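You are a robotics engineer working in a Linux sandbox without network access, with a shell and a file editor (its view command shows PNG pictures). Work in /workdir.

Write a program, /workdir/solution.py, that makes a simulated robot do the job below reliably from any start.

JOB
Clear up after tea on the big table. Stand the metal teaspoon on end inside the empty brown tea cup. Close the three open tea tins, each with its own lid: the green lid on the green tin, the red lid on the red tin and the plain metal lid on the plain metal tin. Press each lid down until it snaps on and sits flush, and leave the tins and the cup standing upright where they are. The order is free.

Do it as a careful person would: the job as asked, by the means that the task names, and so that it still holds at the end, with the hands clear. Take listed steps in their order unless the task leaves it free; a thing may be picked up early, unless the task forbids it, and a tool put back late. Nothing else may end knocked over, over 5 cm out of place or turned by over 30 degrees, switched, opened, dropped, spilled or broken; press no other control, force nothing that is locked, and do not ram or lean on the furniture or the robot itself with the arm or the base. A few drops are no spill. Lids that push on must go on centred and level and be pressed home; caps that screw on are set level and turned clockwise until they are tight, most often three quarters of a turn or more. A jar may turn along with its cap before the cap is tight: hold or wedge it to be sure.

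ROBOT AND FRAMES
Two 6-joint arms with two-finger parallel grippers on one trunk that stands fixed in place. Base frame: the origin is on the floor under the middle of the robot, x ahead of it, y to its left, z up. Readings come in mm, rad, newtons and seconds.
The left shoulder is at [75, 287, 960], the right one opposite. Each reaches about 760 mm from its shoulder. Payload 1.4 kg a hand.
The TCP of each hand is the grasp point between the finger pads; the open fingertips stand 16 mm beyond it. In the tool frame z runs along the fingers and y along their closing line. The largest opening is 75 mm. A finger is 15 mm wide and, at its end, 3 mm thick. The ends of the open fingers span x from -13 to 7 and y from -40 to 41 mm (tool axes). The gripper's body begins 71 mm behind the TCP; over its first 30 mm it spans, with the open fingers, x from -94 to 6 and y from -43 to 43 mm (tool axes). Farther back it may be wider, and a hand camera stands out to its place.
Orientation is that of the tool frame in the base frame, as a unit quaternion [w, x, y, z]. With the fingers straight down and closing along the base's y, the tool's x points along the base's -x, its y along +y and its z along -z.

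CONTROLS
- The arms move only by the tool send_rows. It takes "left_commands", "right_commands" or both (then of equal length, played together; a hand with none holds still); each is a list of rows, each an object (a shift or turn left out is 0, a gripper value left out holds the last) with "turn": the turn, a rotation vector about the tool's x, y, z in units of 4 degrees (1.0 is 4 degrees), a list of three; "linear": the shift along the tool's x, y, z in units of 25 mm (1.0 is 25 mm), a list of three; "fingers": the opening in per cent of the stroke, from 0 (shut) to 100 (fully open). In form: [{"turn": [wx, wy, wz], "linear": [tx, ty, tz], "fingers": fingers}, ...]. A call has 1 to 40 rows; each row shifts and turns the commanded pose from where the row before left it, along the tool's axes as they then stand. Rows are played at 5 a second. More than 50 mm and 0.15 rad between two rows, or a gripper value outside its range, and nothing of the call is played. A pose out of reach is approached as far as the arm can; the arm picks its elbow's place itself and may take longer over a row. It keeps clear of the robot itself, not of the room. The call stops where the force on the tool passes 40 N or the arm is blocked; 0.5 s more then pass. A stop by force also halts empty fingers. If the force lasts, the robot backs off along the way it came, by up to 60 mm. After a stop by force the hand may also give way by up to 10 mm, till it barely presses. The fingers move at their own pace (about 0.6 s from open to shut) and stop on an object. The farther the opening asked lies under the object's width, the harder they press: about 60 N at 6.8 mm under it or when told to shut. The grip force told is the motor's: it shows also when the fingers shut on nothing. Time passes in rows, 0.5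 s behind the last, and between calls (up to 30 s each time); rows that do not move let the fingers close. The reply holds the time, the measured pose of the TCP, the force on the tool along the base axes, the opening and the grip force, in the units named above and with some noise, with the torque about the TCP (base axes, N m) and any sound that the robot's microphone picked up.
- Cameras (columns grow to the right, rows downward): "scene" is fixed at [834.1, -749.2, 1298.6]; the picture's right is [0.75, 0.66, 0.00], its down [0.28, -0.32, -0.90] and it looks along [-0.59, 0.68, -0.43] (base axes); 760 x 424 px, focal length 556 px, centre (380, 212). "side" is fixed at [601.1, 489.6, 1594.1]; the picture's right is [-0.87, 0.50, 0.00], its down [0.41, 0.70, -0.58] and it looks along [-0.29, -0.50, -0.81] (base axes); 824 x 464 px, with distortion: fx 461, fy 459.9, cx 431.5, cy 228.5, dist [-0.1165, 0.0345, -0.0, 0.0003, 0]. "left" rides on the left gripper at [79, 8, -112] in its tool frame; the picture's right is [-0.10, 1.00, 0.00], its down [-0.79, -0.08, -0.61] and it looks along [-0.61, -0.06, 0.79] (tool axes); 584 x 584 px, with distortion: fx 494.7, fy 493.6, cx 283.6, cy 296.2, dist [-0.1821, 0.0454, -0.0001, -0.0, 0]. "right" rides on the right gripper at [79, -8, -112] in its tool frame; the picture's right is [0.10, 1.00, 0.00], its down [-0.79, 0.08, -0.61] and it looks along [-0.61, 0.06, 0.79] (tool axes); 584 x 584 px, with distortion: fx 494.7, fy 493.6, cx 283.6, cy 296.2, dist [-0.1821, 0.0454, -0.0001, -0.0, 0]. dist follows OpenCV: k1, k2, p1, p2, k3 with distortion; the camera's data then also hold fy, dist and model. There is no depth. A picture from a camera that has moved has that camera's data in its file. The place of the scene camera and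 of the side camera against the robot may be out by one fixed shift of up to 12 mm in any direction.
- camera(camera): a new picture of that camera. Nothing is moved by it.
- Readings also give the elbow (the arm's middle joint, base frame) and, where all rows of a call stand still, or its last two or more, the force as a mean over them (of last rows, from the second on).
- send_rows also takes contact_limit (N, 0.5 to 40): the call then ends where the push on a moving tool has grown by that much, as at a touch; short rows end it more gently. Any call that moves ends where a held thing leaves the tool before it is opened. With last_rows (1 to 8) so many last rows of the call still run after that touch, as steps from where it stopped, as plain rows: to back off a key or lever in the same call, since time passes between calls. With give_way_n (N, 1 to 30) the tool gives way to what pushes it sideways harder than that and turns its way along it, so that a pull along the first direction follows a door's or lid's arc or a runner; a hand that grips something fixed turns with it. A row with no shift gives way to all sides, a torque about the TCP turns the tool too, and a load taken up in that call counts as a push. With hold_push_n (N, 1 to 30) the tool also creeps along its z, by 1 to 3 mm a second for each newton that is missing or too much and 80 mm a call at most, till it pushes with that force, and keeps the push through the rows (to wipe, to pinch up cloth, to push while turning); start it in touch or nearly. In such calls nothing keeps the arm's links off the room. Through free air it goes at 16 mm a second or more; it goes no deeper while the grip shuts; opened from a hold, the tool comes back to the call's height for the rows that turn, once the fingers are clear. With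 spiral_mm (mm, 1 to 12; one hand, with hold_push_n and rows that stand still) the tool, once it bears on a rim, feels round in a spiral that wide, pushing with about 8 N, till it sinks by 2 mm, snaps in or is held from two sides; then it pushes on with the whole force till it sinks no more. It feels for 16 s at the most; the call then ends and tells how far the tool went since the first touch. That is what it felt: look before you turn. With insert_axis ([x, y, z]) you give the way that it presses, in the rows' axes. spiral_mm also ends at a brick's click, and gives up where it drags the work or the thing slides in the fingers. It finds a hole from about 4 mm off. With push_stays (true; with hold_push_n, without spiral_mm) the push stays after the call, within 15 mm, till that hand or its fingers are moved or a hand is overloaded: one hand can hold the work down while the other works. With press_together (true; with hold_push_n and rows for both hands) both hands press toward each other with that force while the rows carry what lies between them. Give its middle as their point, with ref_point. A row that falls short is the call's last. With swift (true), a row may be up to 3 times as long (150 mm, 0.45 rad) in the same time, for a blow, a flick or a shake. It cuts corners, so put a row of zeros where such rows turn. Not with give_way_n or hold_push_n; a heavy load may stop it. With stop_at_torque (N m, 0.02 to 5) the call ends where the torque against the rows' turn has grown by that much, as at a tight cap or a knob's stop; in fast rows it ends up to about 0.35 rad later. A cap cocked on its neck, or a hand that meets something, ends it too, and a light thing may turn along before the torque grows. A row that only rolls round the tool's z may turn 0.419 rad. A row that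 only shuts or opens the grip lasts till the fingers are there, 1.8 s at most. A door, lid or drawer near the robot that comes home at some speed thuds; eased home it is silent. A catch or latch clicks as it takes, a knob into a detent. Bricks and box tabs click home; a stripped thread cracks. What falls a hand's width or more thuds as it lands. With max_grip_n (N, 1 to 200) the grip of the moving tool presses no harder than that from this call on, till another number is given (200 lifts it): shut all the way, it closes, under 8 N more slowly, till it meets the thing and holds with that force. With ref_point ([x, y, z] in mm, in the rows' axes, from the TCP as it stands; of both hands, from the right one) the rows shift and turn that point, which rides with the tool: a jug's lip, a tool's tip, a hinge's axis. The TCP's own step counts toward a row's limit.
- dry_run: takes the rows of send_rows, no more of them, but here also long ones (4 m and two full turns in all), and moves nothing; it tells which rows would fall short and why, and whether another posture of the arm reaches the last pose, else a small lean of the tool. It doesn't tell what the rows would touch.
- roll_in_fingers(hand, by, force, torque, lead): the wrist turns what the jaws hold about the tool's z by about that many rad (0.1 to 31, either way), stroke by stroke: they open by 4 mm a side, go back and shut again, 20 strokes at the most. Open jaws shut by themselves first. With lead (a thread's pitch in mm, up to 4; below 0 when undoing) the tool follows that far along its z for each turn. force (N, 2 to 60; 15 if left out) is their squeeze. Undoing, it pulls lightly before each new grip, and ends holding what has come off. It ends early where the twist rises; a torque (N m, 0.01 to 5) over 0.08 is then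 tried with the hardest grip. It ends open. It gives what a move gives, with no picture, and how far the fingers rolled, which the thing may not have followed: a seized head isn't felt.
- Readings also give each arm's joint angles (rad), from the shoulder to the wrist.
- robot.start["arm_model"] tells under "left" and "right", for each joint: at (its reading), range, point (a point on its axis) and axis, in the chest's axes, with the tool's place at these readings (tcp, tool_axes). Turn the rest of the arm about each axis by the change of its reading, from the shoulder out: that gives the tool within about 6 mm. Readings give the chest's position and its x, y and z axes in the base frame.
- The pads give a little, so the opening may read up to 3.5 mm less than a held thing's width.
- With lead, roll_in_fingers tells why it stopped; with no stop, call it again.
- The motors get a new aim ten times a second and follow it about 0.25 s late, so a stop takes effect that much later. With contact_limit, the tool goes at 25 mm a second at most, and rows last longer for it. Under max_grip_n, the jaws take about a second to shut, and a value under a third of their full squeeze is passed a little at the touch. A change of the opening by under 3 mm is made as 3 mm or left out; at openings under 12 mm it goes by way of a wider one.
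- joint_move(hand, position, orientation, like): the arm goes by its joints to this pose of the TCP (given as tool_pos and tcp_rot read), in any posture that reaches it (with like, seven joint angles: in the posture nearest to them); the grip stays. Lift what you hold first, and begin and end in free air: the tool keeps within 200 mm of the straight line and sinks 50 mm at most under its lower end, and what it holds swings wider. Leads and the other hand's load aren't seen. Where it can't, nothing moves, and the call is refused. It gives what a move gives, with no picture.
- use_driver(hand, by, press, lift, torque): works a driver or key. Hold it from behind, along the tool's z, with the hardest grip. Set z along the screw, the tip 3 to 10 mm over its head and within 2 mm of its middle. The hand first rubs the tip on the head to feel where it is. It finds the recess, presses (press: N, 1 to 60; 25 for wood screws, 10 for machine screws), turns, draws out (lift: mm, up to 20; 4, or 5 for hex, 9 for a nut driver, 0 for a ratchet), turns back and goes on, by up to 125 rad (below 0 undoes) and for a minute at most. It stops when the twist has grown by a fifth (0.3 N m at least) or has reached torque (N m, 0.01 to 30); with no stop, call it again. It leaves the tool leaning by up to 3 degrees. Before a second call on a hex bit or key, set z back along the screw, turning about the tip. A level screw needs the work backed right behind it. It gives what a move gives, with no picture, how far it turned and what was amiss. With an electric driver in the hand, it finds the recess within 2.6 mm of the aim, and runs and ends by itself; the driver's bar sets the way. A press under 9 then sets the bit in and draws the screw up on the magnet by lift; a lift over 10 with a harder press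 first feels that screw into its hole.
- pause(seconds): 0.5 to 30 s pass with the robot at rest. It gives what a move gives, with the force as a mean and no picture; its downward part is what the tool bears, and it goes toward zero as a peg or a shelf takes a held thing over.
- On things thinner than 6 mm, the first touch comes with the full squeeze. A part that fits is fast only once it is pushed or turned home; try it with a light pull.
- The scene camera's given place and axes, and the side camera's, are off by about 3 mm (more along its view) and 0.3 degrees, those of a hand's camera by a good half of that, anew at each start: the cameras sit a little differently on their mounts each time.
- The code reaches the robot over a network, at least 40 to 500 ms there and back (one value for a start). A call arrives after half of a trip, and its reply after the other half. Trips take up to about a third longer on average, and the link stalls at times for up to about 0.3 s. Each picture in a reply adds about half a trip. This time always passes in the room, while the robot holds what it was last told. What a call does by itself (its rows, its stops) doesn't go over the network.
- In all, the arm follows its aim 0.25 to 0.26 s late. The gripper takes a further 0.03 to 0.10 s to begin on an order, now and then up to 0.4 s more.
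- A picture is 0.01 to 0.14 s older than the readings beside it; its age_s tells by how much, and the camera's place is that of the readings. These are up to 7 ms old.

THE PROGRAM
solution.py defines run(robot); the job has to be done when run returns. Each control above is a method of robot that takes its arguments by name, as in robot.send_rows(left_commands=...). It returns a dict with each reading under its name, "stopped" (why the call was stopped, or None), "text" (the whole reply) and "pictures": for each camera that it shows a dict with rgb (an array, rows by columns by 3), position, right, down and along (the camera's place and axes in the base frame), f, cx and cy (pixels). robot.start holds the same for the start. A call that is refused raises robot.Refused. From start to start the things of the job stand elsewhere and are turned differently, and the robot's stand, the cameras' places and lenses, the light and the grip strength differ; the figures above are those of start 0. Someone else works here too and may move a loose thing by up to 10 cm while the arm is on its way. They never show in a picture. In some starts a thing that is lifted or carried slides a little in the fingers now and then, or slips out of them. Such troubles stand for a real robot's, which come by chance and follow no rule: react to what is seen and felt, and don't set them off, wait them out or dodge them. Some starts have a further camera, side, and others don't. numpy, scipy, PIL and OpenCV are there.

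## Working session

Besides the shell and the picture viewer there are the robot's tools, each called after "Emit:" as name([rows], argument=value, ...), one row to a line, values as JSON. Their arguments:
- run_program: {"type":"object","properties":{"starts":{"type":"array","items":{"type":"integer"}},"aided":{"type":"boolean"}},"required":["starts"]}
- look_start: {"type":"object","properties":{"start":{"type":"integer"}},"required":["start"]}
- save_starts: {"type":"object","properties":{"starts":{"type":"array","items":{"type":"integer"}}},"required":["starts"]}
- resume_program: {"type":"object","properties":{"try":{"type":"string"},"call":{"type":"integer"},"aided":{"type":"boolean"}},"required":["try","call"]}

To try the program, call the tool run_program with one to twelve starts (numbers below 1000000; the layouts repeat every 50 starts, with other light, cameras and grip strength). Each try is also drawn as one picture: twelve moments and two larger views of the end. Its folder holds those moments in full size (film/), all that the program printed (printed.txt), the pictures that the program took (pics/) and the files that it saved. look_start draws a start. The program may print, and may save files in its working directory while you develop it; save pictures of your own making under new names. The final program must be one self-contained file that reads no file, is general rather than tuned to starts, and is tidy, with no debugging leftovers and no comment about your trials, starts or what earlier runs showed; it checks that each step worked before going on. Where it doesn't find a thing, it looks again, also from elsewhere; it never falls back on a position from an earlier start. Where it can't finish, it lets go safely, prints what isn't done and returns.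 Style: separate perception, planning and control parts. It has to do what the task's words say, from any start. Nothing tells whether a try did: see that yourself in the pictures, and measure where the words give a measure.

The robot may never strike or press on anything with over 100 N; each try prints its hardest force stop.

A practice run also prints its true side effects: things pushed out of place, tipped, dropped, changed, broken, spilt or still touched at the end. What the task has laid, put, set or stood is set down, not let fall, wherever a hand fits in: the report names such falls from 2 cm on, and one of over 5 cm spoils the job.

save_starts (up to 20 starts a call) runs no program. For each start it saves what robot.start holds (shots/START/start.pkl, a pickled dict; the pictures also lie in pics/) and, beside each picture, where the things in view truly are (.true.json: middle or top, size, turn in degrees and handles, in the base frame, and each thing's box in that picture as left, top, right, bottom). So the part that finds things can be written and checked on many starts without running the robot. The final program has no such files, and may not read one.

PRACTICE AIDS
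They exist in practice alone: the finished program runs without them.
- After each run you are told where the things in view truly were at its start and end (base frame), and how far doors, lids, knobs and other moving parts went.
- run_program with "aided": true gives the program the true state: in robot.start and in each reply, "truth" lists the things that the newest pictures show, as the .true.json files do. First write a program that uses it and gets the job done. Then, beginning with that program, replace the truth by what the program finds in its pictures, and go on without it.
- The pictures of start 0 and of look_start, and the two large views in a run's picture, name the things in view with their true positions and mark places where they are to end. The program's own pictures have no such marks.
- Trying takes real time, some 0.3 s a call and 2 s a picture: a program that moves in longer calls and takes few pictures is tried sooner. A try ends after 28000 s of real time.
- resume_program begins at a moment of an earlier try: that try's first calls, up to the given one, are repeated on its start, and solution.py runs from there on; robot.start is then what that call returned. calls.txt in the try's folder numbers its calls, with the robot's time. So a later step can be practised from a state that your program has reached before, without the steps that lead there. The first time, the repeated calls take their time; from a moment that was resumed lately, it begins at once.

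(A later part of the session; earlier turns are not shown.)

```bash
cd /workdir; cat > dev/truth.py <<'E'
import pickle,json,glob
def load(i):
    s=pickle.load(open(f'/workdir/shots/{i}/start.pkl','rb'))
    T={}
    for f in glob.glob(f'/workdir/shots/{i}/pics/*.true.json'):
        d=json.load(open(f))
        for t in d['things']:
            k=(t['name'],tuple(t.get('centre',t.get('top',[0]))))
            if k not in T or 'size' in t: T[k]=t
    return s,list(T.values())
if __name__=='__main__':
  for i in range(30):
    s,T=load(i)
    print(i)
    for t in sorted(T,key=lambda t:(t['name'],t['centre'][1])): 
        if 'size' in t: print('   ',t['name'],[int(x) for x in t['centre']],[int(x) for x in t['size']],t['yaw'],t.get('handles',''))
        else: print('   ',t)
E
python3 dev/truth.py
```

```text
0
    brown tea cup [484, 301, 779] [68, 65, 78] -99.0 
    tea caddy [542, -261, 794] [72, 72, 109] -133.0 
    tea caddy [521, 68, 794] [72, 72, 109] 67.0 
    tea caddy lid [400, -290, 754] [74, 74, 28] 90.0 
    tea caddy lid [400, 90, 754] [74, 74, 28] 90.0 
    tea tin [540, -119, 805] [72, 72, 131] -172.0 
    tea tin lid [390, -170, 754] [72, 72, 28] 90.0 
    teaspoon [438, -45, 747] [140, 29, 14] 91.0 [[438.0, -64.0, 747.0]]
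1
    brown tea cup [543, 284, 779] [68, 65, 78] -105.0 
    {'name': 'coffee mill crank', 'centre': [690.0, 253.0, 907.0], 'handles': [[690.0, 232.0, 920.0]], 'moves': 'turns', 'axis': [0.0, 0.0, -1.0], 'pivot': [690.0, 310.0, 840.0], 'now': -0.0, 'shut_open': [0.0, 360.0], 'box': [652, 210, 679, 239]}
    {'name': 'takoyaki griddle switch', 'centre': [611.0, -340.0, 770.0], 'moves': 'turns', 'axis': [0.0, 1.0, 0.0], 'pivot': [611.0, -340.0, 770.0], 'now': -0.0, 'shut_open': [0.0, 20.0], 'box': [384, 468, 398, 485]}
    tea caddy [538, -208, 794] [72, 72, 109] 59.0 
    tea caddy [540, 76, 794] [72, 72, 109] 109.0 
    tea caddy lid [400, -240, 754] [74, 74, 28] 90.0 
    tea caddy lid [400, 140, 754] [74, 74, 28] 90.0 
    tea tin [539, -68, 805] [72, 72, 131] 118.0 
    tea tin lid [390, -120, 754] [72, 72, 28] 90.0 
    teaspoon [381, 53, 747] [140, 29, 14] -177.0 [[400.0, 54.0, 747.0]]
2
    brown tea cup [369, 215, 779] [68, 65, 78] 172.0 
    {'name': 'coffee mill crank', 'centre': [640.0, 202.0, 907.0], 'handles': [[640.0, 182.0, 920.0]], 'moves': 'turns', 'axis': [0.0, 0.0, -1.0], 'pivot': [640.0, 260.0, 840.0], 'now': -0.0, 'shut_open': [0.0, 360.0], 'box': [420, 402, 472, 459]}
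    green tea cup [600, -110, 779] [68, 65, 78] 90.0 
    pestle [630, 146, 753] [30, 30, 176] 91.0 
    sesame mortar [630, 40, 772] [160, 156, 64] 90.0 
    takoyaki griddle [650, -320, 775] [230, 170, 70] -90.0 
    {'name': 'takoyaki griddle switch', 'centre': [561.0, -390.0, 770.0], 'moves': 'turns', 'axis': [0.0, 1.0, 0.0], 'pivot': [561.0, -390.0, 770.0], 'now': -0.0, 'shut_open': [0.0, 20.0], 'box': [235, 276, 244, 283]}
    tea caddy [450, -358, 794] [72, 72, 109] -83.0 
    tea caddy [498, -1, 794] [72, 72, 109] -4.0 
    tea caddy lid [350, -290, 754] [74, 74, 28] 90.0 
    tea caddy lid [350, 90, 754] [74, 74, 28] 90.0 
    tea tin [492, -110, 805] [72, 72, 131] 43.0 
    tea tin lid [340, -170, 754] [72, 72, 28] 90.0 
    teaspoon [357, -44, 747] [140, 29, 14] -63.0 [[348.0, -27.0, 747.0]]
3
    brown tea cup [397, 216, 779] [68, 65, 78] -139.0 
    tea caddy [521, -322, 794] [72, 72, 109] -70.0 
    tea caddy [511, 82, 794] [72, 72, 109] -81.0 
    tea caddy lid [400, -290, 754] [74, 74, 28] 90.0 
    tea caddy lid [400, 90, 754] [74, 74, 28] 90.0 
    tea tin [497, -134, 805] [72, 72, 131] -75.0 
    tea tin lid [390, -170, 754] [72, 72, 28] 90.0 
    teaspoon [429, -31, 747] [140, 29, 14] 178.0 [[448.0, -31.0, 747.0]]
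4
    brown tea cup [526, 316, 779] [68, 65, 78] -161.0 
    tea caddy [534, -262, 794] [72, 72, 109] -162.0 
    tea caddy [518, 164, 794] [72, 72, 109] -4.0 
    tea caddy lid [400, -240, 754] [74, 74, 28] 90.0 
    tea caddy lid [400, 140, 754] [74, 74, 28] 90.0 
    tea tin [537, -131, 805] [72, 72, 131] -157.0 
    tea tin lid [390, -120, 754] [72, 72, 28] 90.0 
    teaspoon [486, -49, 747] [140, 29, 14] -6.0 [[467.0, -47.0, 747.0]]
5
    brown tea cup [480, 282, 779] [68, 65, 78] 71.0 
    {'name': 'coffee mill crank', 'centre': [640.0, 203.0, 907.0], 'handles': [[640.0, 182.0, 920.0]], 'moves': 'turns', 'axis': [0.0, 0.0, -1.0], 'pivot': [640.0, 260.0, 840.0], 'now': -0.0, 'shut_open': [0.0, 360.0], 'box': [367, 397, 434, 471]}
    pestle [630, 146, 753] [30, 30, 176] 91.0 
    sesame mortar [630, 40, 772] [160, 156, 64] 90.0 
    {'name': 'takoyaki griddle switch', 'centre': [561.0, -390.0, 770.0], 'moves': 'turns', 'axis': [0.0, 1.0, 0.0], 'pivot': [561.0, -390.0, 770.0], 'now': -0.0, 'shut_open': [0.0, 20.0], 'box': [188, 237, 198, 247]}
    tea caddy [465, -278, 794] [72, 72, 109] -155.0 
    tea caddy [479, 66, 794] [72, 72, 109] 19.0 
    tea caddy lid [350, -290, 754] [74, 74, 28] 90.0 
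    tea caddy lid [350, 90, 754] [74, 74, 28] 90.0 
    tea tin [439, -88, 805] [72, 72, 131] 21.0 
    tea tin lid [340, -170, 754] [72, 72, 28] 90.0 
    teaspoon [321, -32, 747] [140, 29, 14] -116.0 [[329.0, -14.0, 747.0]]
6
    brown tea cup [463, 242, 779] [68, 65, 78] -130.0 
    {'name': 'takoyaki griddle switch', 'centre': [611.0, -340.0, 770.0], 'moves': 'turns', 'axis': [0.0, 1.0, 0.0], 'pivot': [611.0, -340.0, 770.0], 'now': -0.0, 'shut_open': [0.0, 20.0], 'box': [190, 252, 201, 266]}
    tea caddy [542, -231, 794] [72, 72, 109] 75.0 
    tea caddy [523, 117, 794] [72, 72, 109] 62.0 
    tea caddy lid [400, -240, 754] [74, 74, 28] 90.0 
    tea caddy lid [400, 140, 754] [74, 74, 28] 90.0 
    tea tin [546, -30, 805] [72, 72, 131] -82.0 
    tea tin lid [390, -120, 754] [72, 72, 28] 90.0 
    teaspoon [353, 4, 747] [140, 29, 14] -74.0 [[347.0, 23.0, 747.0]]
7
    brown tea cup [444, 352, 779] [68, 65, 78] -123.0 
    {'name': 'coffee mill crank', 'centre': [690.0, 303.0, 907.0], 'handles': [[690.0, 282.0, 920.0]], 'moves': 'turns', 'axis': [0.0, 0.0, -1.0], 'pivot': [690.0, 360.0, 840.0], 'now': -0.0, 'shut_open': [0.0, 360.0], 'box': [714, 208, 729, 231]}
    green tea cup [650, -10, 779] [68, 65, 78] 90.0 
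    {'name': 'portable gas stove cartridge lever', 'centre': [606.0, -633.0, 785.0], 'handles': [[600.0, -633.0, 786.0]], 'moves': 'slides', 'axis': [0.0, 0.0, -1.0], 'now': 0.0, 'shut_open': [0.0, 30.0]}
    {'name': 'takoyaki griddle switch', 'centre': [611.0, -290.0, 770.0], 'moves': 'turns', 'axis': [0.0, 1.0, 0.0], 'pivot': [611.0, -290.0, 770.0], 'now': -0.0, 'shut_open': [0.0, 20.0], 'box': [543, 477, 552, 484]}
    tea caddy [530, -171, 794] [72, 72, 109] 139.0 
    tea caddy [492, 238, 794] [72, 72, 109] -80.0 
    tea caddy lid [400, -190, 754] [74, 74, 28] 90.0 
    tea caddy lid [400, 190, 754] [74, 74, 28] 90.0 
    tea tin [552, -14, 805] [72, 72, 131] 100.0 
    tea tin lid [390, -70, 754] [72, 72, 28] 90.0 
    teaspoon [387, 96, 747] [140, 29, 14] -159.0 [[405.0, 103.0, 747.0]]
8
    brown tea cup [475, 334, 779] [68, 65, 78] -81.0 
    {'name': 'coffee mill crank', 'centre': [690.0, 303.0, 907.0], 'handles': [[690.0, 282.0, 920.0]], 'moves': 'turns', 'axis': [0.0, 0.0, -1.0], 'pivot': [690.0, 360.0, 840.0], 'now': -0.0, 'shut_open': [0.0, 360.0], 'box': [617, 262, 649, 286]}
    green tea cup [650, -10, 779] [68, 65, 78] 90.0 
    sesame mortar [680, 140, 772] [160, 156, 64] 90.0 
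    {'name': 'takoyaki griddle switch', 'centre': [611.0, -290.0, 770.0], 'moves': 'turns', 'axis': [0.0, 1.0, 0.0], 'pivot': [611.0, -290.0, 770.0], 'now': -0.0, 'shut_open': [0.0, 20.0], 'box': [363, 420, 374, 429]}
    tea caddy [502, -144, 794] [72, 72, 109] -141.0 
    tea caddy [520, 200, 794] [72, 72, 109] 115.0 
    tea caddy lid [400, -190, 754] [74, 74, 28] 90.0 
    tea caddy lid [400, 190, 754] [74, 74, 28] 90.0 
    tea tin [542, 17, 805] [72, 72, 131] -85.0 
    tea tin lid [390, -70, 754] [72, 72, 28] 90.0 
    teaspoon [376, 53, 747] [140, 29, 14] 84.0 [[374.0, 34.0, 747.0]]
9
    brown tea cup [436, 298, 779] [68, 65, 78] 28.0 
    {'name': 'coffee mill crank', 'centre': [640.0, 303.0, 907.0], 'handles': [[640.0, 282.0, 920.0]], 'moves': 'turns', 'axis': [0.0, 0.0, -1.0], 'pivot': [640.0, 360.0, 840.0], 'now': -0.0, 'shut_open': [0.0, 360.0], 'box': [679, 204, 703, 236]}
    green tea cup [600, -10, 779] [68, 65, 78] 90.0 
    {'name': 'portable gas stove cartridge lever', 'centre': [556.0, -633.0, 785.0], 'handles': [[550.0, -633.0, 786.0]], 'moves': 'slides', 'axis': [0.0, 0.0, -1.0], 'now': 0.0, 'shut_open': [0.0, 30.0]}
    {'name': 'portable stove knob', 'centre': [557.0, -710.0, 783.0], 'handles': [[555.0, -710.0, 783.0]], 'moves': 'turns', 'axis': [1.0, 0.0, 0.0], 'pivot': [570.0, -710.0, 783.0], 'now': 0.0, 'shut_open': [0.0, 150.0]}
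    sesame mortar [630, 140, 772] [160, 156, 64] 90.0 
    {'name': 'takoyaki griddle switch', 'centre': [561.0, -290.0, 770.0], 'moves': 'turns', 'axis': [0.0, 1.0, 0.0], 'pivot': [561.0, -290.0, 770.0], 'now': -0.0, 'shut_open': [0.0, 20.0]}
    tea caddy [449, -151, 794] [72, 72, 109] 4.0 
    tea caddy [454, 91, 794] [72, 72, 109] -87.0 
    tea caddy lid [350, -190, 754] [74, 74, 28] 90.0 
    tea caddy lid [350, 190, 754] [74, 74, 28] 90.0 
    tea tin [447, -34, 805] [72, 72, 131] -174.0 
    tea tin lid [340, -70, 754] [72, 72, 28] 90.0 
    teaspoon [304, 54, 747] [140, 29, 14] -69.0 [[297.0, 72.0, 747.0]]
10
    brown tea cup [460, 244, 779] [68, 65, 78] 160.0 
    {'name': 'coffee mill crank', 'centre': [640.0, 302.0, 907.0], 'handles': [[640.0, 282.0, 920.0]], 'moves': 'turns', 'axis': [0.0, 0.0, -1.0], 'pivot': [640.0, 360.0, 840.0], 'now': -0.0, 'shut_open': [0.0, 360.0], 'box': [615, 142, 632, 169]}
    green tea cup [600, -10, 779] [68, 65, 78] 90.0 
    pestle [630, 246, 753] [30, 30, 176] 91.0 
    {'name': 'portable gas stove gas pointer', 'centre': [568.0, -586.0, 765.0], 'moves': 'turns', 'axis': [1.0, 0.0, 0.0], 'pivot': [568.0, -590.0, 758.0], 'now': -0.0, 'shut_open': [0.0, 60.0]}
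    sesame mortar [630, 140, 772] [160, 156, 64] 90.0 
    {'name': 'takoyaki griddle switch', 'centre': [561.0, -290.0, 770.0], 'moves': 'turns', 'axis': [0.0, 1.0, 0.0], 'pivot': [561.0, -290.0, 770.0], 'now': -0.0, 'shut_open': [0.0, 20.0], 'box': [531, 409, 538, 424]}
    tea caddy [468, -257, 794] [72, 72, 109] 41.0 
    tea caddy [482, 118, 794] [72, 72, 109] 180.0 
    tea caddy lid [350, -190, 754] [74, 74, 28] 90.0 
    tea caddy lid [350, 190, 754] [74, 74, 28] 90.0 
    tea tin [470, 14, 805] [72, 72, 131] -109.0 
    tea tin lid [340, -70, 754] [72, 72, 28] 90.0 
    teaspoon [344, 56, 747] [140, 29, 14] -130.0 [[356.0, 71.0, 747.0]]
11
    brown tea cup [556, 189, 779] [68, 65, 78] 86.0 
    tea caddy [574, -349, 794] [72, 72, 109] -127.0 
    tea caddy [579, 68, 794] [72, 72, 109] -9.0 
    tea caddy lid [450, -290, 754] [74, 74, 28] 90.0 
    tea caddy lid [450, 90, 754] [74, 74, 28] 90.0 
    tea tin [557, -116, 805] [72, 72, 131] -11.0 
    tea tin lid [440, -170, 754] [72, 72, 28] 90.0 
    teaspoon [468, -30, 747] [140, 29, 14] 179.0 [[487.0, -30.0, 747.0]]
12
    brown tea cup [447, 285, 779] [68, 65, 78] -96.0 
    tea caddy [579, -144, 794] [72, 72, 109] -143.0 
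    tea caddy [571, 159, 794] [72, 72, 109] -34.0 
    tea caddy lid [450, -190, 754] [74, 74, 28] 90.0 
    tea caddy lid [450, 190, 754] [74, 74, 28] 90.0 
    tea tin [535, -22, 805] [72, 72, 131] 165.0 
    tea tin lid [440, -70, 754] [72, 72, 28] 90.0 
    teaspoon [430, 108, 747] [140, 29, 14] -166.0 [[449.0, 113.0, 747.0]]
13
    brown tea cup [487, 245, 779] [68, 65, 78] -20.0 
    tea caddy [558, -209, 794] [72, 72, 109] -165.0 
    tea caddy [533, 86, 794] [72, 72, 109] 125.0 
    tea caddy lid [400, -240, 754] [74, 74, 28] 90.0 
    tea caddy lid [400, 140, 754] [74, 74, 28] 90.0 
    tea tin [539, -72, 805] [72, 72, 131] 98.0 
    tea tin lid [390, -120, 754] [72, 72, 28] 90.0 
    teaspoon [377, 14, 747] [140, 29, 14] -5.0 [[358.0, 16.0, 747.0]]
14
    brown tea cup [563, 375, 779] [68, 65, 78] 122.0 
    {'name': 'coffee mill crank', 'centre': [690.0, 303.0, 907.0], 'handles': [[690.0, 282.0, 920.0]], 'moves': 'turns', 'axis': [0.0, 0.0, -1.0], 'pivot': [690.0, 360.0, 840.0], 'now': -0.0, 'shut_open': [0.0, 360.0], 'box': [622, 285, 663, 316]}
    {'name': 'portable gas stove cartridge lever', 'centre': [606.0, -633.0, 785.0], 'handles': [[600.0, -633.0, 786.0]], 'moves': 'slides', 'axis': [0.0, 0.0, -1.0], 'now': 0.0, 'shut_open': [0.0, 30.0], 'box': [141, 418, 158, 430]}
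    {'name': 'takoyaki griddle switch', 'centre': [611.0, -290.0, 770.0], 'moves': 'turns', 'axis': [0.0, 1.0, 0.0], 'pivot': [611.0, -290.0, 770.0], 'now': -0.0, 'shut_open': [0.0, 20.0]}
    tea caddy [511, -169, 794] [72, 72, 109] -6.0 
    tea caddy [520, 168, 794] [72, 72, 109] 52.0 
    tea caddy lid [400, -190, 754] [74, 74, 28] 90.0 
    tea caddy lid [400, 190, 754] [74, 74, 28] 90.0 
    tea tin [505, -63, 805] [72, 72, 131] -171.0 
    tea tin lid [390, -70, 754] [72, 72, 28] 90.0 
    teaspoon [378, 72, 747] [140, 29, 14] 14.0 [[359.0, 68.0, 747.0]]
15
    brown tea cup [505, 290, 779] [68, 65, 78] -39.0 
    {'name': 'coffee mill crank', 'centre': [690.0, 302.0, 907.0], 'handles': [[690.0, 282.0, 920.0]], 'moves': 'turns', 'axis': [0.0, 0.0, -1.0], 'pivot': [690.0, 360.0, 840.0], 'now': -0.0, 'shut_open': [0.0, 360.0], 'box': [629, 352, 687, 374]}
    {'name': 'portable gas stove cartridge lever', 'centre': [606.0, -633.0, 785.0], 'handles': [[600.0, -633.0, 786.0]], 'moves': 'slides', 'axis': [0.0, 0.0, -1.0], 'now': 0.0, 'shut_open': [0.0, 30.0], 'box': [35, 444, 56, 464]}
    {'name': 'takoyaki griddle switch', 'centre': [611.0, -290.0, 770.0], 'moves': 'turns', 'axis': [0.0, 1.0, 0.0], 'pivot': [611.0, -290.0, 770.0], 'now': -0.0, 'shut_open': [0.0, 20.0], 'box': [250, 415, 267, 422]}
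    tea caddy [539, -239, 794] [72, 72, 109] 126.0 
    tea caddy [533, 171, 794] [72, 72, 109] 108.0 
    tea caddy lid [400, -190, 754] [74, 74, 28] 90.0 
    tea caddy lid [400, 190, 754] [74, 74, 28] 90.0 
    tea tin [536, 9, 805] [72, 72, 131] -47.0 
    tea tin lid [390, -70, 754] [72, 72, 28] 90.0 
    teaspoon [375, 68, 747] [140, 29, 14] -36.0 [[359.0, 79.0, 747.0]]
16
    brown tea cup [541, 343, 779] [68, 65, 78] -117.0 
    tea caddy [584, -182, 794] [72, 72, 109] 31.0 
    tea caddy [589, 99, 794] [72, 72, 109] -31.0 
    tea caddy lid [450, -240, 754] [74, 74, 28] 90.0 
    tea caddy lid [450, 140, 754] [74, 74, 28] 90.0 
    tea tin [584, -65, 805] [72, 72, 131] 139.0 
    tea tin lid [440, -120, 754] [72, 72, 28] 90.0 
    teaspoon [437, -33, 747] [140, 29, 14] 178.0 [[456.0, -33.0, 747.0]]
17
    brown tea cup [447, 311, 779] [68, 65, 78] -19.0 
    {'name': 'coffee mill crank', 'centre': [690.0, 253.0, 907.0], 'handles': [[690.0, 232.0, 920.0]], 'moves': 'turns', 'axis': [0.0, 0.0, -1.0], 'pivot': [690.0, 310.0, 840.0], 'now': -0.0, 'shut_open': [0.0, 360.0], 'box': [627, 220, 647, 241]}
    sesame mortar [680, 90, 772] [160, 156, 64] 90.0 
    tea caddy [519, -248, 794] [72, 72, 109] 120.0 
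    tea caddy [530, 79, 794] [72, 72, 109] -48.0 
    tea caddy lid [400, -240, 754] [74, 74, 28] 90.0 
    tea caddy lid [400, 140, 754] [74, 74, 28] 90.0 
    tea tin [507, -74, 805] [72, 72, 131] -169.0 
    tea tin lid [390, -120, 754] [72, 72, 28] 90.0 
    teaspoon [387, 5, 747] [140, 29, 14] 111.0 [[394.0, -13.0, 747.0]]
18
    brown tea cup [522, 244, 779] [68, 65, 78] -14.0 
    {'name': 'takoyaki griddle switch', 'centre': [611.0, -340.0, 770.0], 'moves': 'turns', 'axis': [0.0, 1.0, 0.0], 'pivot': [611.0, -340.0, 770.0], 'now': -0.0, 'shut_open': [0.0, 20.0], 'box': [219, 227, 229, 240]}
    tea caddy [504, -198, 794] [72, 72, 109] -20.0 
    tea caddy [523, 121, 794] [72, 72, 109] -96.0 
    tea caddy lid [400, -240, 754] [74, 74, 28] 90.0 
    tea caddy lid [400, 140, 754] [74, 74, 28] 90.0 
    tea tin [526, -64, 805] [72, 72, 131] -157.0 
    tea tin lid [390, -120, 754] [72, 72, 28] 90.0 
    teaspoon [388, -20, 747] [140, 29, 14] 4.0 [[369.0, -21.0, 747.0]]
19
    brown tea cup [531, 259, 779] [68, 65, 78] 153.0 
    tea caddy [580, -225, 794] [72, 72, 109] 17.0 
    tea caddy [545, 13, 794] [72, 72, 109] 107.0 
    tea caddy lid [450, -290, 754] [74, 74, 28] 90.0 
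    tea caddy lid [450, 90, 754] [74, 74, 28] 90.0 
    tea tin [582, -101, 805] [72, 72, 131] -135.0 
    tea tin lid [440, -170, 754] [72, 72, 28] 90.0 
    teaspoon [432, -34, 747] [140, 29, 14] 91.0 [[432.0, -53.0, 747.0]]
20
    brown tea cup [513, 359, 779] [68, 65, 78] 55.0 
    {'name': 'coffee mill crank', 'centre': [690.0, 253.0, 907.0], 'handles': [[690.0, 232.0, 920.0]], 'moves': 'turns', 'axis': [0.0, 0.0, -1.0], 'pivot': [690.0, 310.0, 840.0], 'now': -0.0, 'shut_open': [0.0, 360.0], 'box': [325, 377, 377, 449]}
    pestle [680, 196, 753] [30, 30, 176] 91.0 
    sesame mortar [680, 90, 772] [160, 156, 64] 90.0 
    {'name': 'takoyaki griddle switch', 'centre': [611.0, -340.0, 770.0], 'moves': 'turns', 'axis': [0.0, 1.0, 0.0], 'pivot': [611.0, -340.0, 770.0], 'now': -0.0, 'shut_open': [0.0, 20.0], 'box': [225, 202, 234, 215]}
    tea caddy [526, -254, 794] [72, 72, 109] 69.0 
    tea caddy [538, 73, 794] [72, 72, 109] 138.0 
    tea caddy lid [400, -240, 754] [74, 74, 28] 90.0 
    tea caddy lid [400, 140, 754] [74, 74, 28] 90.0 
    tea tin [530, -62, 805] [72, 72, 131] -6.0 
    tea tin lid [390, -120, 754] [72, 72, 28] 90.0 
    teaspoon [430, 19, 747] [140, 29, 14] -97.0 [[432.0, 38.0, 747.0]]
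21
    brown tea cup [471, 264, 779] [68, 65, 78] 68.0 
    tea caddy [518, -296, 794] [72, 72, 109] -28.0 
    tea caddy [498, 92, 794] [72, 72, 109] -108.0 
    tea caddy lid [400, -240, 754] [74, 74, 28] 90.0 
    tea caddy lid [400, 140, 754] [74, 74, 28] 90.0 
    tea tin [535, -48, 805] [72, 72, 131] 35.0 
    tea tin lid [390, -120, 754] [72, 72, 28] 90.0 
    teaspoon [374, -2, 747] [140, 29, 14] -126.0 [[385.0, 14.0, 747.0]]
22
    brown tea cup [477, 270, 779] [68, 65, 78] 45.0 
    coffee mill [640, 310, 808] [120, 120, 136] -90.0 
    {'name': 'coffee mill crank', 'centre': [640.0, 253.0, 907.0], 'handles': [[640.0, 232.0, 920.0]], 'moves': 'turns', 'axis': [0.0, 0.0, -1.0], 'pivot': [640.0, 310.0, 840.0], 'now': -0.0, 'shut_open': [0.0, 360.0], 'box': [271, 370, 313, 457]}
    {'name': 'coffee mill drawer', 'centre': [630.0, 310.0, 765.0], 'handles': [[576.0, 310.0, 770.0]], 'moves': 'slides', 'axis': [-1.0, 0.0, 0.0], 'now': -0.0, 'shut_open': [0.0, 70.0], 'box': [353, 443, 364, 457]}
    green tea cup [600, -60, 779] [68, 65, 78] 90.0 
    pestle [630, 196, 753] [30, 30, 176] 91.0 
    {'name': 'portable gas stove cartridge lever', 'centre': [556.0, -683.0, 785.0], 'handles': [[550.0, -683.0, 786.0]], 'moves': 'slides', 'axis': [0.0, 0.0, -1.0], 'now': 0.0, 'shut_open': [0.0, 30.0], 'box': [250, 98, 261, 106]}
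    sesame mortar [630, 90, 772] [160, 156, 64] 90.0 
    {'name': 'takoyaki griddle switch', 'centre': [561.0, -340.0, 770.0], 'moves': 'turns', 'axis': [0.0, 1.0, 0.0], 'pivot': [561.0, -340.0, 770.0], 'now': -0.0, 'shut_open': [0.0, 20.0], 'box': [276, 175, 281, 188]}
    tea caddy [497, -267, 794] [72, 72, 109] -65.0 
    tea caddy [443, 114, 794] [72, 72, 109] 172.0 
    tea caddy lid [350, -240, 754] [74, 74, 28] 90.0 
    tea caddy lid [350, 140, 754] [74, 74, 28] 90.0 
    tea tin [456, -33, 805] [72, 72, 131] 123.0 
    tea tin lid [340, -120, 754] [72, 72, 28] 90.0 
    teaspoon [333, 18, 747] [140, 29, 14] 119.0 [[343.0, 1.0, 747.0]]
23
    brown tea cup [501, 86, 779] [68, 65, 78] -138.0 
    green tea cup [650, -110, 779] [68, 65, 78] 90.0 
    {'name': 'takoyaki griddle switch', 'centre': [611.0, -390.0, 770.0], 'moves': 'turns', 'axis': [0.0, 1.0, 0.0], 'pivot': [611.0, -390.0, 770.0], 'now': -0.0, 'shut_open': [0.0, 20.0], 'box': [288, 180, 291, 193]}
    tea caddy [526, -220, 794] [72, 72, 109] 25.0 
    tea caddy [530, -13, 794] [72, 72, 109] 88.0 
    tea caddy lid [400, -290, 754] [74, 74, 28] 90.0 
    tea caddy lid [400, 90, 754] [74, 74, 28] 90.0 
    tea tin [526, -104, 805] [72, 72, 131] -88.0 
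    tea tin lid [390, -170, 754] [72, 72, 28] 90.0 
    teaspoon [398, -44, 747] [140, 29, 14] 113.0 [[406.0, -62.0, 747.0]]
24
    brown tea cup [505, 307, 779] [68, 65, 78] -117.0 
    {'name': 'coffee mill crank', 'centre': [690.0, 302.0, 907.0], 'handles': [[690.0, 282.0, 920.0]], 'moves': 'turns', 'axis': [0.0, 0.0, -1.0], 'pivot': [690.0, 360.0, 840.0], 'now': -0.0, 'shut_open': [0.0, 360.0], 'box': [588, 159, 603, 186]}
    {'name': 'takoyaki griddle switch', 'centre': [611.0, -290.0, 770.0], 'moves': 'turns', 'axis': [0.0, 1.0, 0.0], 'pivot': [611.0, -290.0, 770.0], 'now': -0.0, 'shut_open': [0.0, 20.0], 'box': [542, 412, 545, 427]}
    tea caddy [526, -185, 794] [72, 72, 109] 125.0 
    tea caddy [499, 168, 794] [72, 72, 109] 160.0 
    tea caddy lid [400, -190, 754] [74, 74, 28] 90.0 
    tea caddy lid [400, 190, 754] [74, 74, 28] 90.0 
    tea tin [523, -23, 805] [72, 72, 131] 80.0 
    tea tin lid [390, -70, 754] [72, 72, 28] 90.0 
    teaspoon [392, 37, 747] [140, 29, 14] 21.0 [[374.0, 30.0, 747.0]]
25
    brown tea cup [527, 357, 779] [68, 65, 78] 103.0 
    {'name': 'coffee mill crank', 'centre': [690.0, 253.0, 907.0], 'handles': [[690.0, 232.0, 920.0]], 'moves': 'turns', 'axis': [0.0, 0.0, -1.0], 'pivot': [690.0, 310.0, 840.0], 'now': -0.0, 'shut_open': [0.0, 360.0], 'box': [422, 386, 504, 476]}
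    sesame mortar [680, 90, 772] [160, 156, 64] 90.0 
    tea caddy [542, -245, 794] [72, 72, 109] 144.0 
    tea caddy [520, 47, 794] [72, 72, 109] 90.0 
    tea caddy lid [400, -240, 754] [74, 74, 28] 90.0 
    tea caddy lid [400, 140, 754] [74, 74, 28] 90.0 
    tea tin [485, -50, 805] [72, 72, 131] -170.0 
    tea tin lid [390, -120, 754] [72, 72, 28] 90.0 
    teaspoon [371, 19, 747] [140, 29, 14] 115.0 [[379.0, 2.0, 747.0]]
26
    brown tea cup [570, 282, 779] [68, 65, 78] -156.0 
    tea caddy [533, -329, 794] [72, 72, 109] -150.0 
    tea caddy [529, 30, 794] [72, 72, 109] 15.0 
    tea caddy lid [400, -290, 754] [74, 74, 28] 90.0 
    tea caddy lid [400, 90, 754] [74, 74, 28] 90.0 
    tea tin [531, -122, 805] [72, 72, 131] 100.0 
    tea tin lid [390, -170, 754] [72, 72, 28] 90.0 
    teaspoon [395, 2, 747] [140, 29, 14] 21.0 [[377.0, -5.0, 747.0]]
27
    brown tea cup [509, 299, 779] [68, 65, 78] -159.0 
    tea caddy [559, -251, 794] [72, 72, 109] 86.0 
    tea caddy [519, 69, 794] [72, 72, 109] 10.0 
    tea caddy lid [400, -290, 754] [74, 74, 28] 90.0 
    tea caddy lid [400, 90, 754] [74, 74, 28] 90.0 
    tea tin [520, -85, 805] [72, 72, 131] -53.0 
    tea tin lid [390, -170, 754] [72, 72, 28] 90.0 
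    teaspoon [406, -47, 747] [140, 29, 14] -58.0 [[396.0, -31.0, 747.0]]
28
    brown tea cup [418, 215, 779] [68, 65, 78] -29.0 
    {'name': 'takoyaki griddle switch', 'centre': [611.0, -390.0, 770.0], 'moves': 'turns', 'axis': [0.0, 1.0, 0.0], 'pivot': [611.0, -390.0, 770.0], 'now': -0.0, 'shut_open': [0.0, 20.0], 'box': [184, 396, 200, 401]}
    tea caddy [499, -245, 794] [72, 72, 109] -71.0 
    tea caddy [537, 50, 794] [72, 72, 109] 57.0 
    tea caddy lid [400, -290, 754] [74, 74, 28] 90.0 
    tea caddy lid [400, 90, 754] [74, 74, 28] 90.0 
    tea tin [504, -121, 805] [72, 72, 131] -115.0 
    tea tin lid [390, -170, 754] [72, 72, 28] 90.0 
    teaspoon [379, -33, 747] [140, 29, 14] -176.0 [[398.0, -31.0, 747.0]]
29
    brown tea cup [457, 223, 779] [68, 65, 78] -138.0 
    tea caddy [536, -314, 794] [72, 72, 109] -9.0 
    tea caddy [531, 75, 794] [72, 72, 109] -64.0 
    tea caddy lid [400, -290, 754] [74, 74, 28] 90.0 
    tea caddy lid [400, 90, 754] [74, 74, 28] 90.0 
    tea tin [503, -128, 805] [72, 72, 131] -52.0 
    tea tin lid [390, -170, 754] [72, 72, 28] 90.0 
    teaspoon [439, -18, 747] [140, 29, 14] -164.0 [[458.0, -13.0, 747.0]]
```

```bash
cd /workdir; python3 -c "
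import cv2,numpy as np
def up(p,box,s):
    im=cv2.imread(p); x0,y0,x1,y1=box
    return cv2.resize(im[y0:y1,x0:x1],None,fx=s,fy=s,interpolation=cv2.INTER_CUBIC)
cv2.imwrite('pics/a.png',up('shots/0/pics/000_scene.png',(320,190,640,424),4))
cv2.imwrite('pics/b.png',up('shots/0/pics/000_left.png',(0,150,584,500),2.4))
"
```

```text
(no output)
```

View /workdir/pics/a.png

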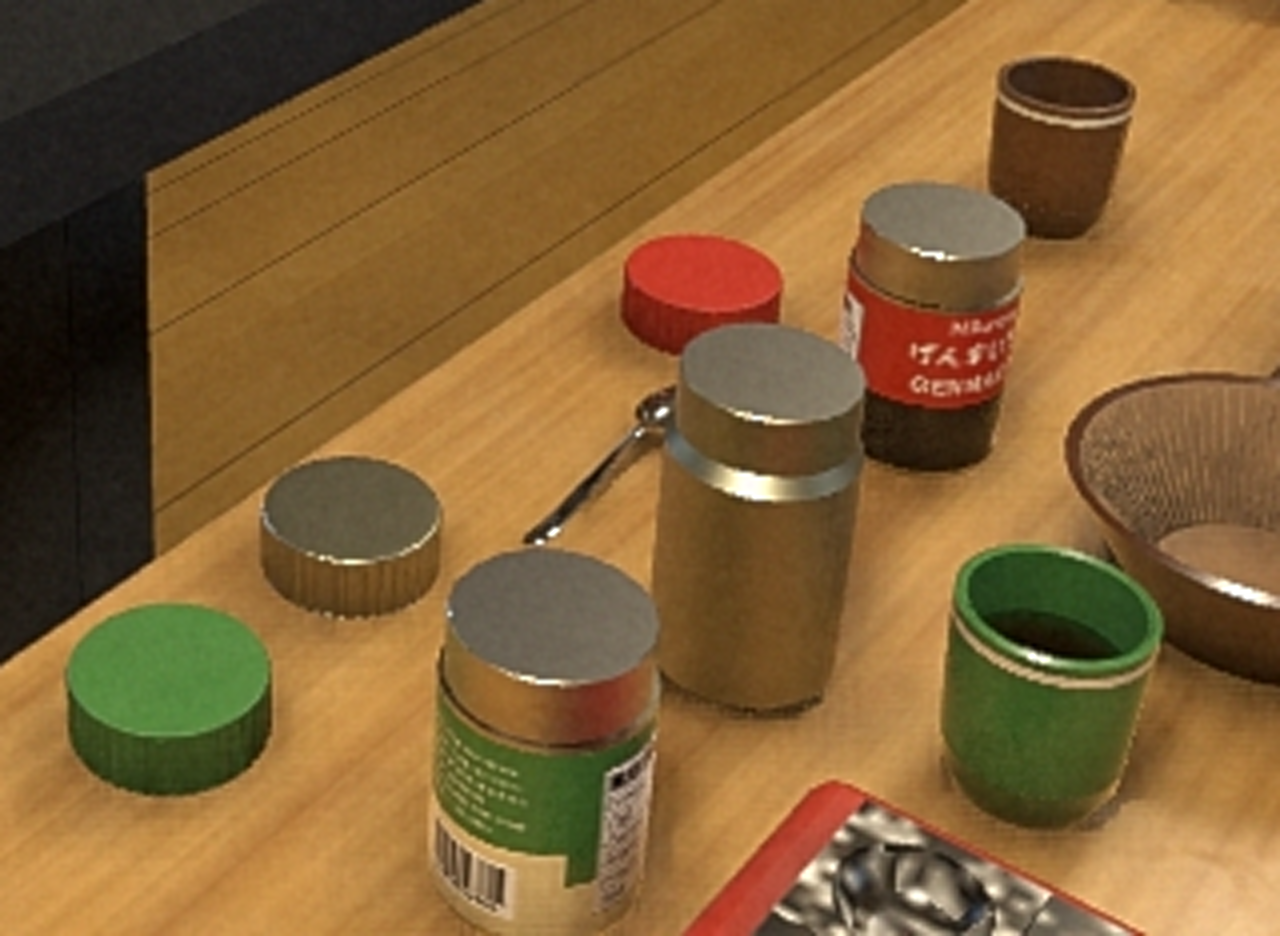

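View /workdir/pics/b.png

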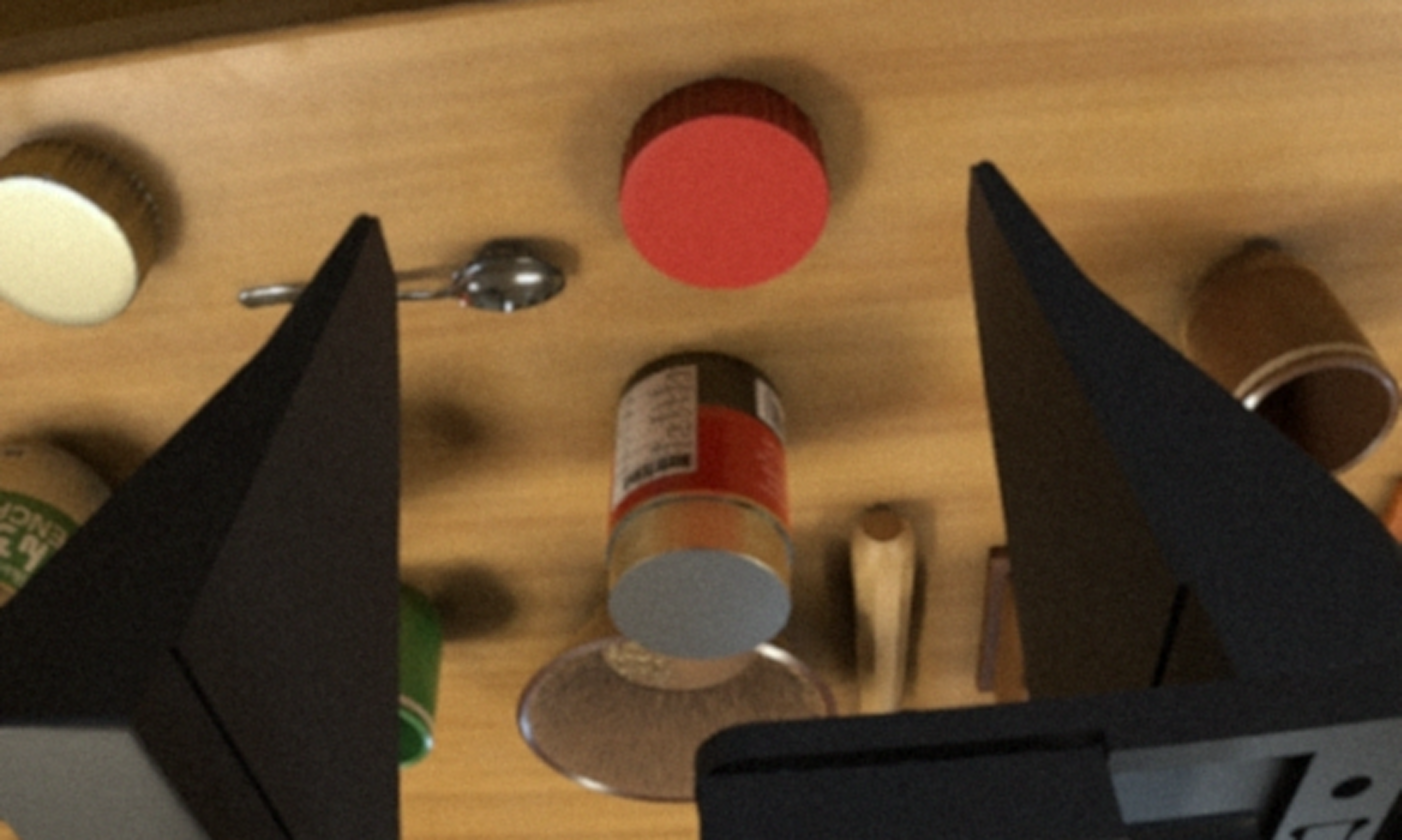

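```bash
cd /workdir; cat > dev/t1.py <<'E'
import sys; sys.path.insert(0,'dev')
from truth import load
import numpy as np, json, cv2
from scipy.spatial.transform import Rotation as Rot
from scipy.optimize import least_squares
def proj(p,P,R=None,t=None):
    R0=np.array([p['right'],p['down'],p['along']]).T if R is None else R
    t0=np.array(p['position']) if t is None else t
    c=(P-t0)@R0
    x=c[:,:2]/c[:,2:]
    d=p.get('dist',np.zeros(5)); r2=(x**2).sum(1,keepdims=True)
    x=x*(1+d[0]*r2+d[1]*r2**2)
    return x*[p['f'],p.get('fy',p['f'])]+[p['cx'],p['cy']]
for i in range(12):
    s,T=load(i)
    for cam in ['left','right','scene','side']:
        p=s['pictures'][cam]
        th=json.load(open(f'shots/{i}/pics/000_{cam}.true.json'))['things']
        H,W=p['rgb'].shape[:2]
        out=[]
        for t in th:
            if 'box' not in t or 'size' not in t or not ('lid' in t['name'] or t['name'] in('tea tin','tea caddy')): continue
            b=t['box']
            if min(b[:2])<=0 or b[2]>=W-1 or b[3]>=H-1: continue
            a=np.linspace(0,6.283,72); r=t['size'][0]/2
            P=np.vstack([np.c_[t['centre'][0]+r*np.cos(a),t['centre'][1]+r*np.sin(a),np.full(72,z)] for z in t['foot_top_z']])
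            u=proj(p,P); out.append(np.round(np.array(b)-np.r_[u.min(0),u.max(0)]).astype(int).tolist())
        print(i,cam,p['rgb'].shape[:2],round(p['f']),out[:4])
E
python3 dev/t1.py
```

```text
0 left (584, 584) 495 [[18, -14, 14, -17], [16, -13, 16, -15]]
0 right (584, 584) 495 [[15, -3, 15, -4]]
0 scene (424, 760) 556 [[0, 1, -5, 0], [0, 2, -5, -4], [-2, 0, -2, -1], [0, 0, 0, -2]]
0 side (464, 824) 461 [[4, 1, 3, 0], [5, 2, 4, 1], [6, 2, 3, -1], [4, 2, 4, 1]]
1 left (584, 584) 495 [[-2, 6, 0, 5], [29, 3, -43, -107], [4, 7, 5, 7]]
1 right (584, 584) 495 [[41, 9, -40, -94], [-4, 8, -5, 8]]
1 scene (424, 760) 552 [[-1, 4, -8, 4], [-1, 7, -2, 7], [0, 6, -3, 2], [-1, 5, 0, 6]]
1 side (464, 824) 543 [[3, 5, 1, 2], [1, 5, -1, 2], [1, 5, 0, 1], [0, 4, 1, 4]]
2 left (584, 584) 495 [[28, 3, 25, 1], [91, 10, 24, 1], [23, 9, 23, 9], [18, -1, 22, 0]]
2 right (584, 584) 495 [[0, 5, -3, -16], [-2, 5, -4, -3], [-1, 9, -65, 1], [-4, 2, -1, 5]]
2 scene (424, 760) 561 [[2, 6, 2, 2], [4, 8, 3, 8], [4, 7, -1, -27], [2, 5, 2, 5]]
2 side (464, 824) 586 [[4, 1, 3, -1], [4, 1, 4, -1], [4, 2, 3, -1], [2, 0, 3, -1]]
3 left (584, 584) 495 [[-12, 3, -10, 1], [27, 18, -63, -114], [-17, 0, -16, 1]]
3 right (584, 584) 495 [[2, 2, -79, -64], [-4, -14, -2, -14]]
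3 scene (424, 760) 582 [[11, 8, 8, 7], [7, 8, 5, 1], [8, 8, 7, 4], [6, 6, -13, 6]]
3 side (464, 824) 559 [[1, 6, 0, 6], [2, 9, 0, 6], [2, 8, 0, 5], [0, 6, 0, 6]]
4 left (584, 584) 495 [[7, 7, -25, 7], [13, 5, 15, 6], [12, -9, 13, -8]]
4 right (584, 584) 495 [[0, 25, -1, 22]]
4 scene (424, 760) 582 [[-4, 5, -6, 1], [-7, 5, -8, 4], [-3, 5, -7, -8], [-5, 4, -5, 3]]
4 side (464, 824) 454 [[-2, 1, -4, -1], [-3, 0, -4, -1], [-2, 1, -4, -3], [-4, 0, -4, -1]]
5 left (584, 584) 495 [[-8, 2, -10, 1], [-9, 10, -25, -19], [-16, -1, -12, 0]]
5 right (584, 584) 495 [[27, -3, -27, -83], [-4, -3, -3, -3]]
5 scene (424, 760) 582 [[-6, 4, -7, 4], [-6, 5, -8, 1], [32, 8, -5, 0], [-8, 5, -7, 6]]
5 side (464, 824) 509 [[2, 0, 0, -2], [0, -1, -2, -4], [2, 1, -1, -3], [-2, -1, -1, -2]]
6 left (584, 584) 495 [[-17, 4, -19, 1], [36, 3, -15, -2], [-12, 4, -12, 4], [-14, -7, -12, -5]]
6 right (584, 584) 495 [[-20, 8, -21, 9]]
6 scene (424, 760) 582 [[9, 3, 4, -18], [5, 4, 3, 0], [4, 2, 4, 2], [4, 3, 5, 4]]
6 side (464, 824) 537 [[-2, 3, -3, 1], [-4, 2, -4, 0], [-2, 3, -3, -1], [-5, 1, -3, 1]]
7 left (584, 584) 495 [[9, -19, -21, -20], [77, -21, 6, -33], [12, -22, 14, -20], [5, -32, 10, -27]]
7 right (584, 584) 495 [[8, -7, -45, -81], [-28, -9, -28, -7]]
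7 scene (424, 760) 573 [[-5, 4, -5, 4], [-4, 6, -6, 4], [-4, 4, -5, 2], [-6, 5, -6, 5]]
7 side (464, 824) 533 [[5, 5, 4, 3], [4, 4, 2, 3], [4, 5, 3, 1], [3, 2, 4, 3]]
8 left (584, 584) 495 [[7, 6, -11, 2], [40, -1, 7, -9], [13, 4, 15, 5], [15, -12, 16, -9]]
8 right (584, 584) 495 []
8 scene (424, 760) 582 [[2, 3, 2, 1], [1, 3, 0, 1], [2, 4, -1, -1], [22, 2, 1, 0]]
8 side (464, 824) 586 [[4, -2, 3, -3], [2, -1, 1, -3], [3, -1, 1, -4], [2, -1, 3, -2]]
9 left (584, 584) 495 [[3, -9, -1, -11], [67, 0, -1, -8], [-5, -16, -2, -13], [-7, -5, -3, 0]]
9 right (584, 584) 495 []
9 scene (424, 760) 543 [[7, 5, 5, 3], [9, 7, 7, 5], [8, 6, 6, 3], [7, 6, 8, 7]]
9 side (464, 824) 560 [[0, -1, -2, -2], [0, 1, -2, -1], [0, 1, -4, -3], [-1, 1, 0, 0]]
10 left (584, 584) 495 [[12, -25, 8, -27], [23, -19, 5, -37], [4, -30, 9, -26]]
10 right (584, 584) 495 [[17, -9, 18, -21]]
10 scene (424, 760) 582 [[2, 6, 3, 6], [2, 5, 1, 2], [2, 5, 1, 3], [1, 5, 2, 5]]
10 side (464, 824) 467 [[2, 5, 0, 4], [3, 5, 1, 0], [2, 4, 0, 2], [1, 4, 2, 3]]
11 left (584, 584) 495 [[20, -22, 18, -25], [94, -12, 21, -32], [19, -21, 20, -21], [22, -17, 21, -18]]
11 right (584, 584) 495 [[-32, 10, -28, 11], [-35, 23, -108, -12], [-36, 1, -36, 1]]
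11 scene (424, 760) 575 [[9, 7, 7, 7], [11, 9, 7, 4], [8, 7, 9, 0], [48, 11, 8, -5]]
11 side (464, 824) 451 [[4, 4, 3, 2], [5, 4, 5, 3], [6, 5, 4, 1], [4, 3, 5, 3]]
```

```bash
cd /workdir; python3 -c "
import cv2,numpy as np
ims=[cv2.resize(cv2.imread(f'shots/{i}/pics/000_scene.png'),(570,318),interpolation=cv2.INTER_AREA) for i in range(1,13)]
cv2.imwrite('pics/a.png',np.vstack([np.hstack(ims[k*3:k*3+3]) for k in range(4)]))
"
```

```text
(no output)
```

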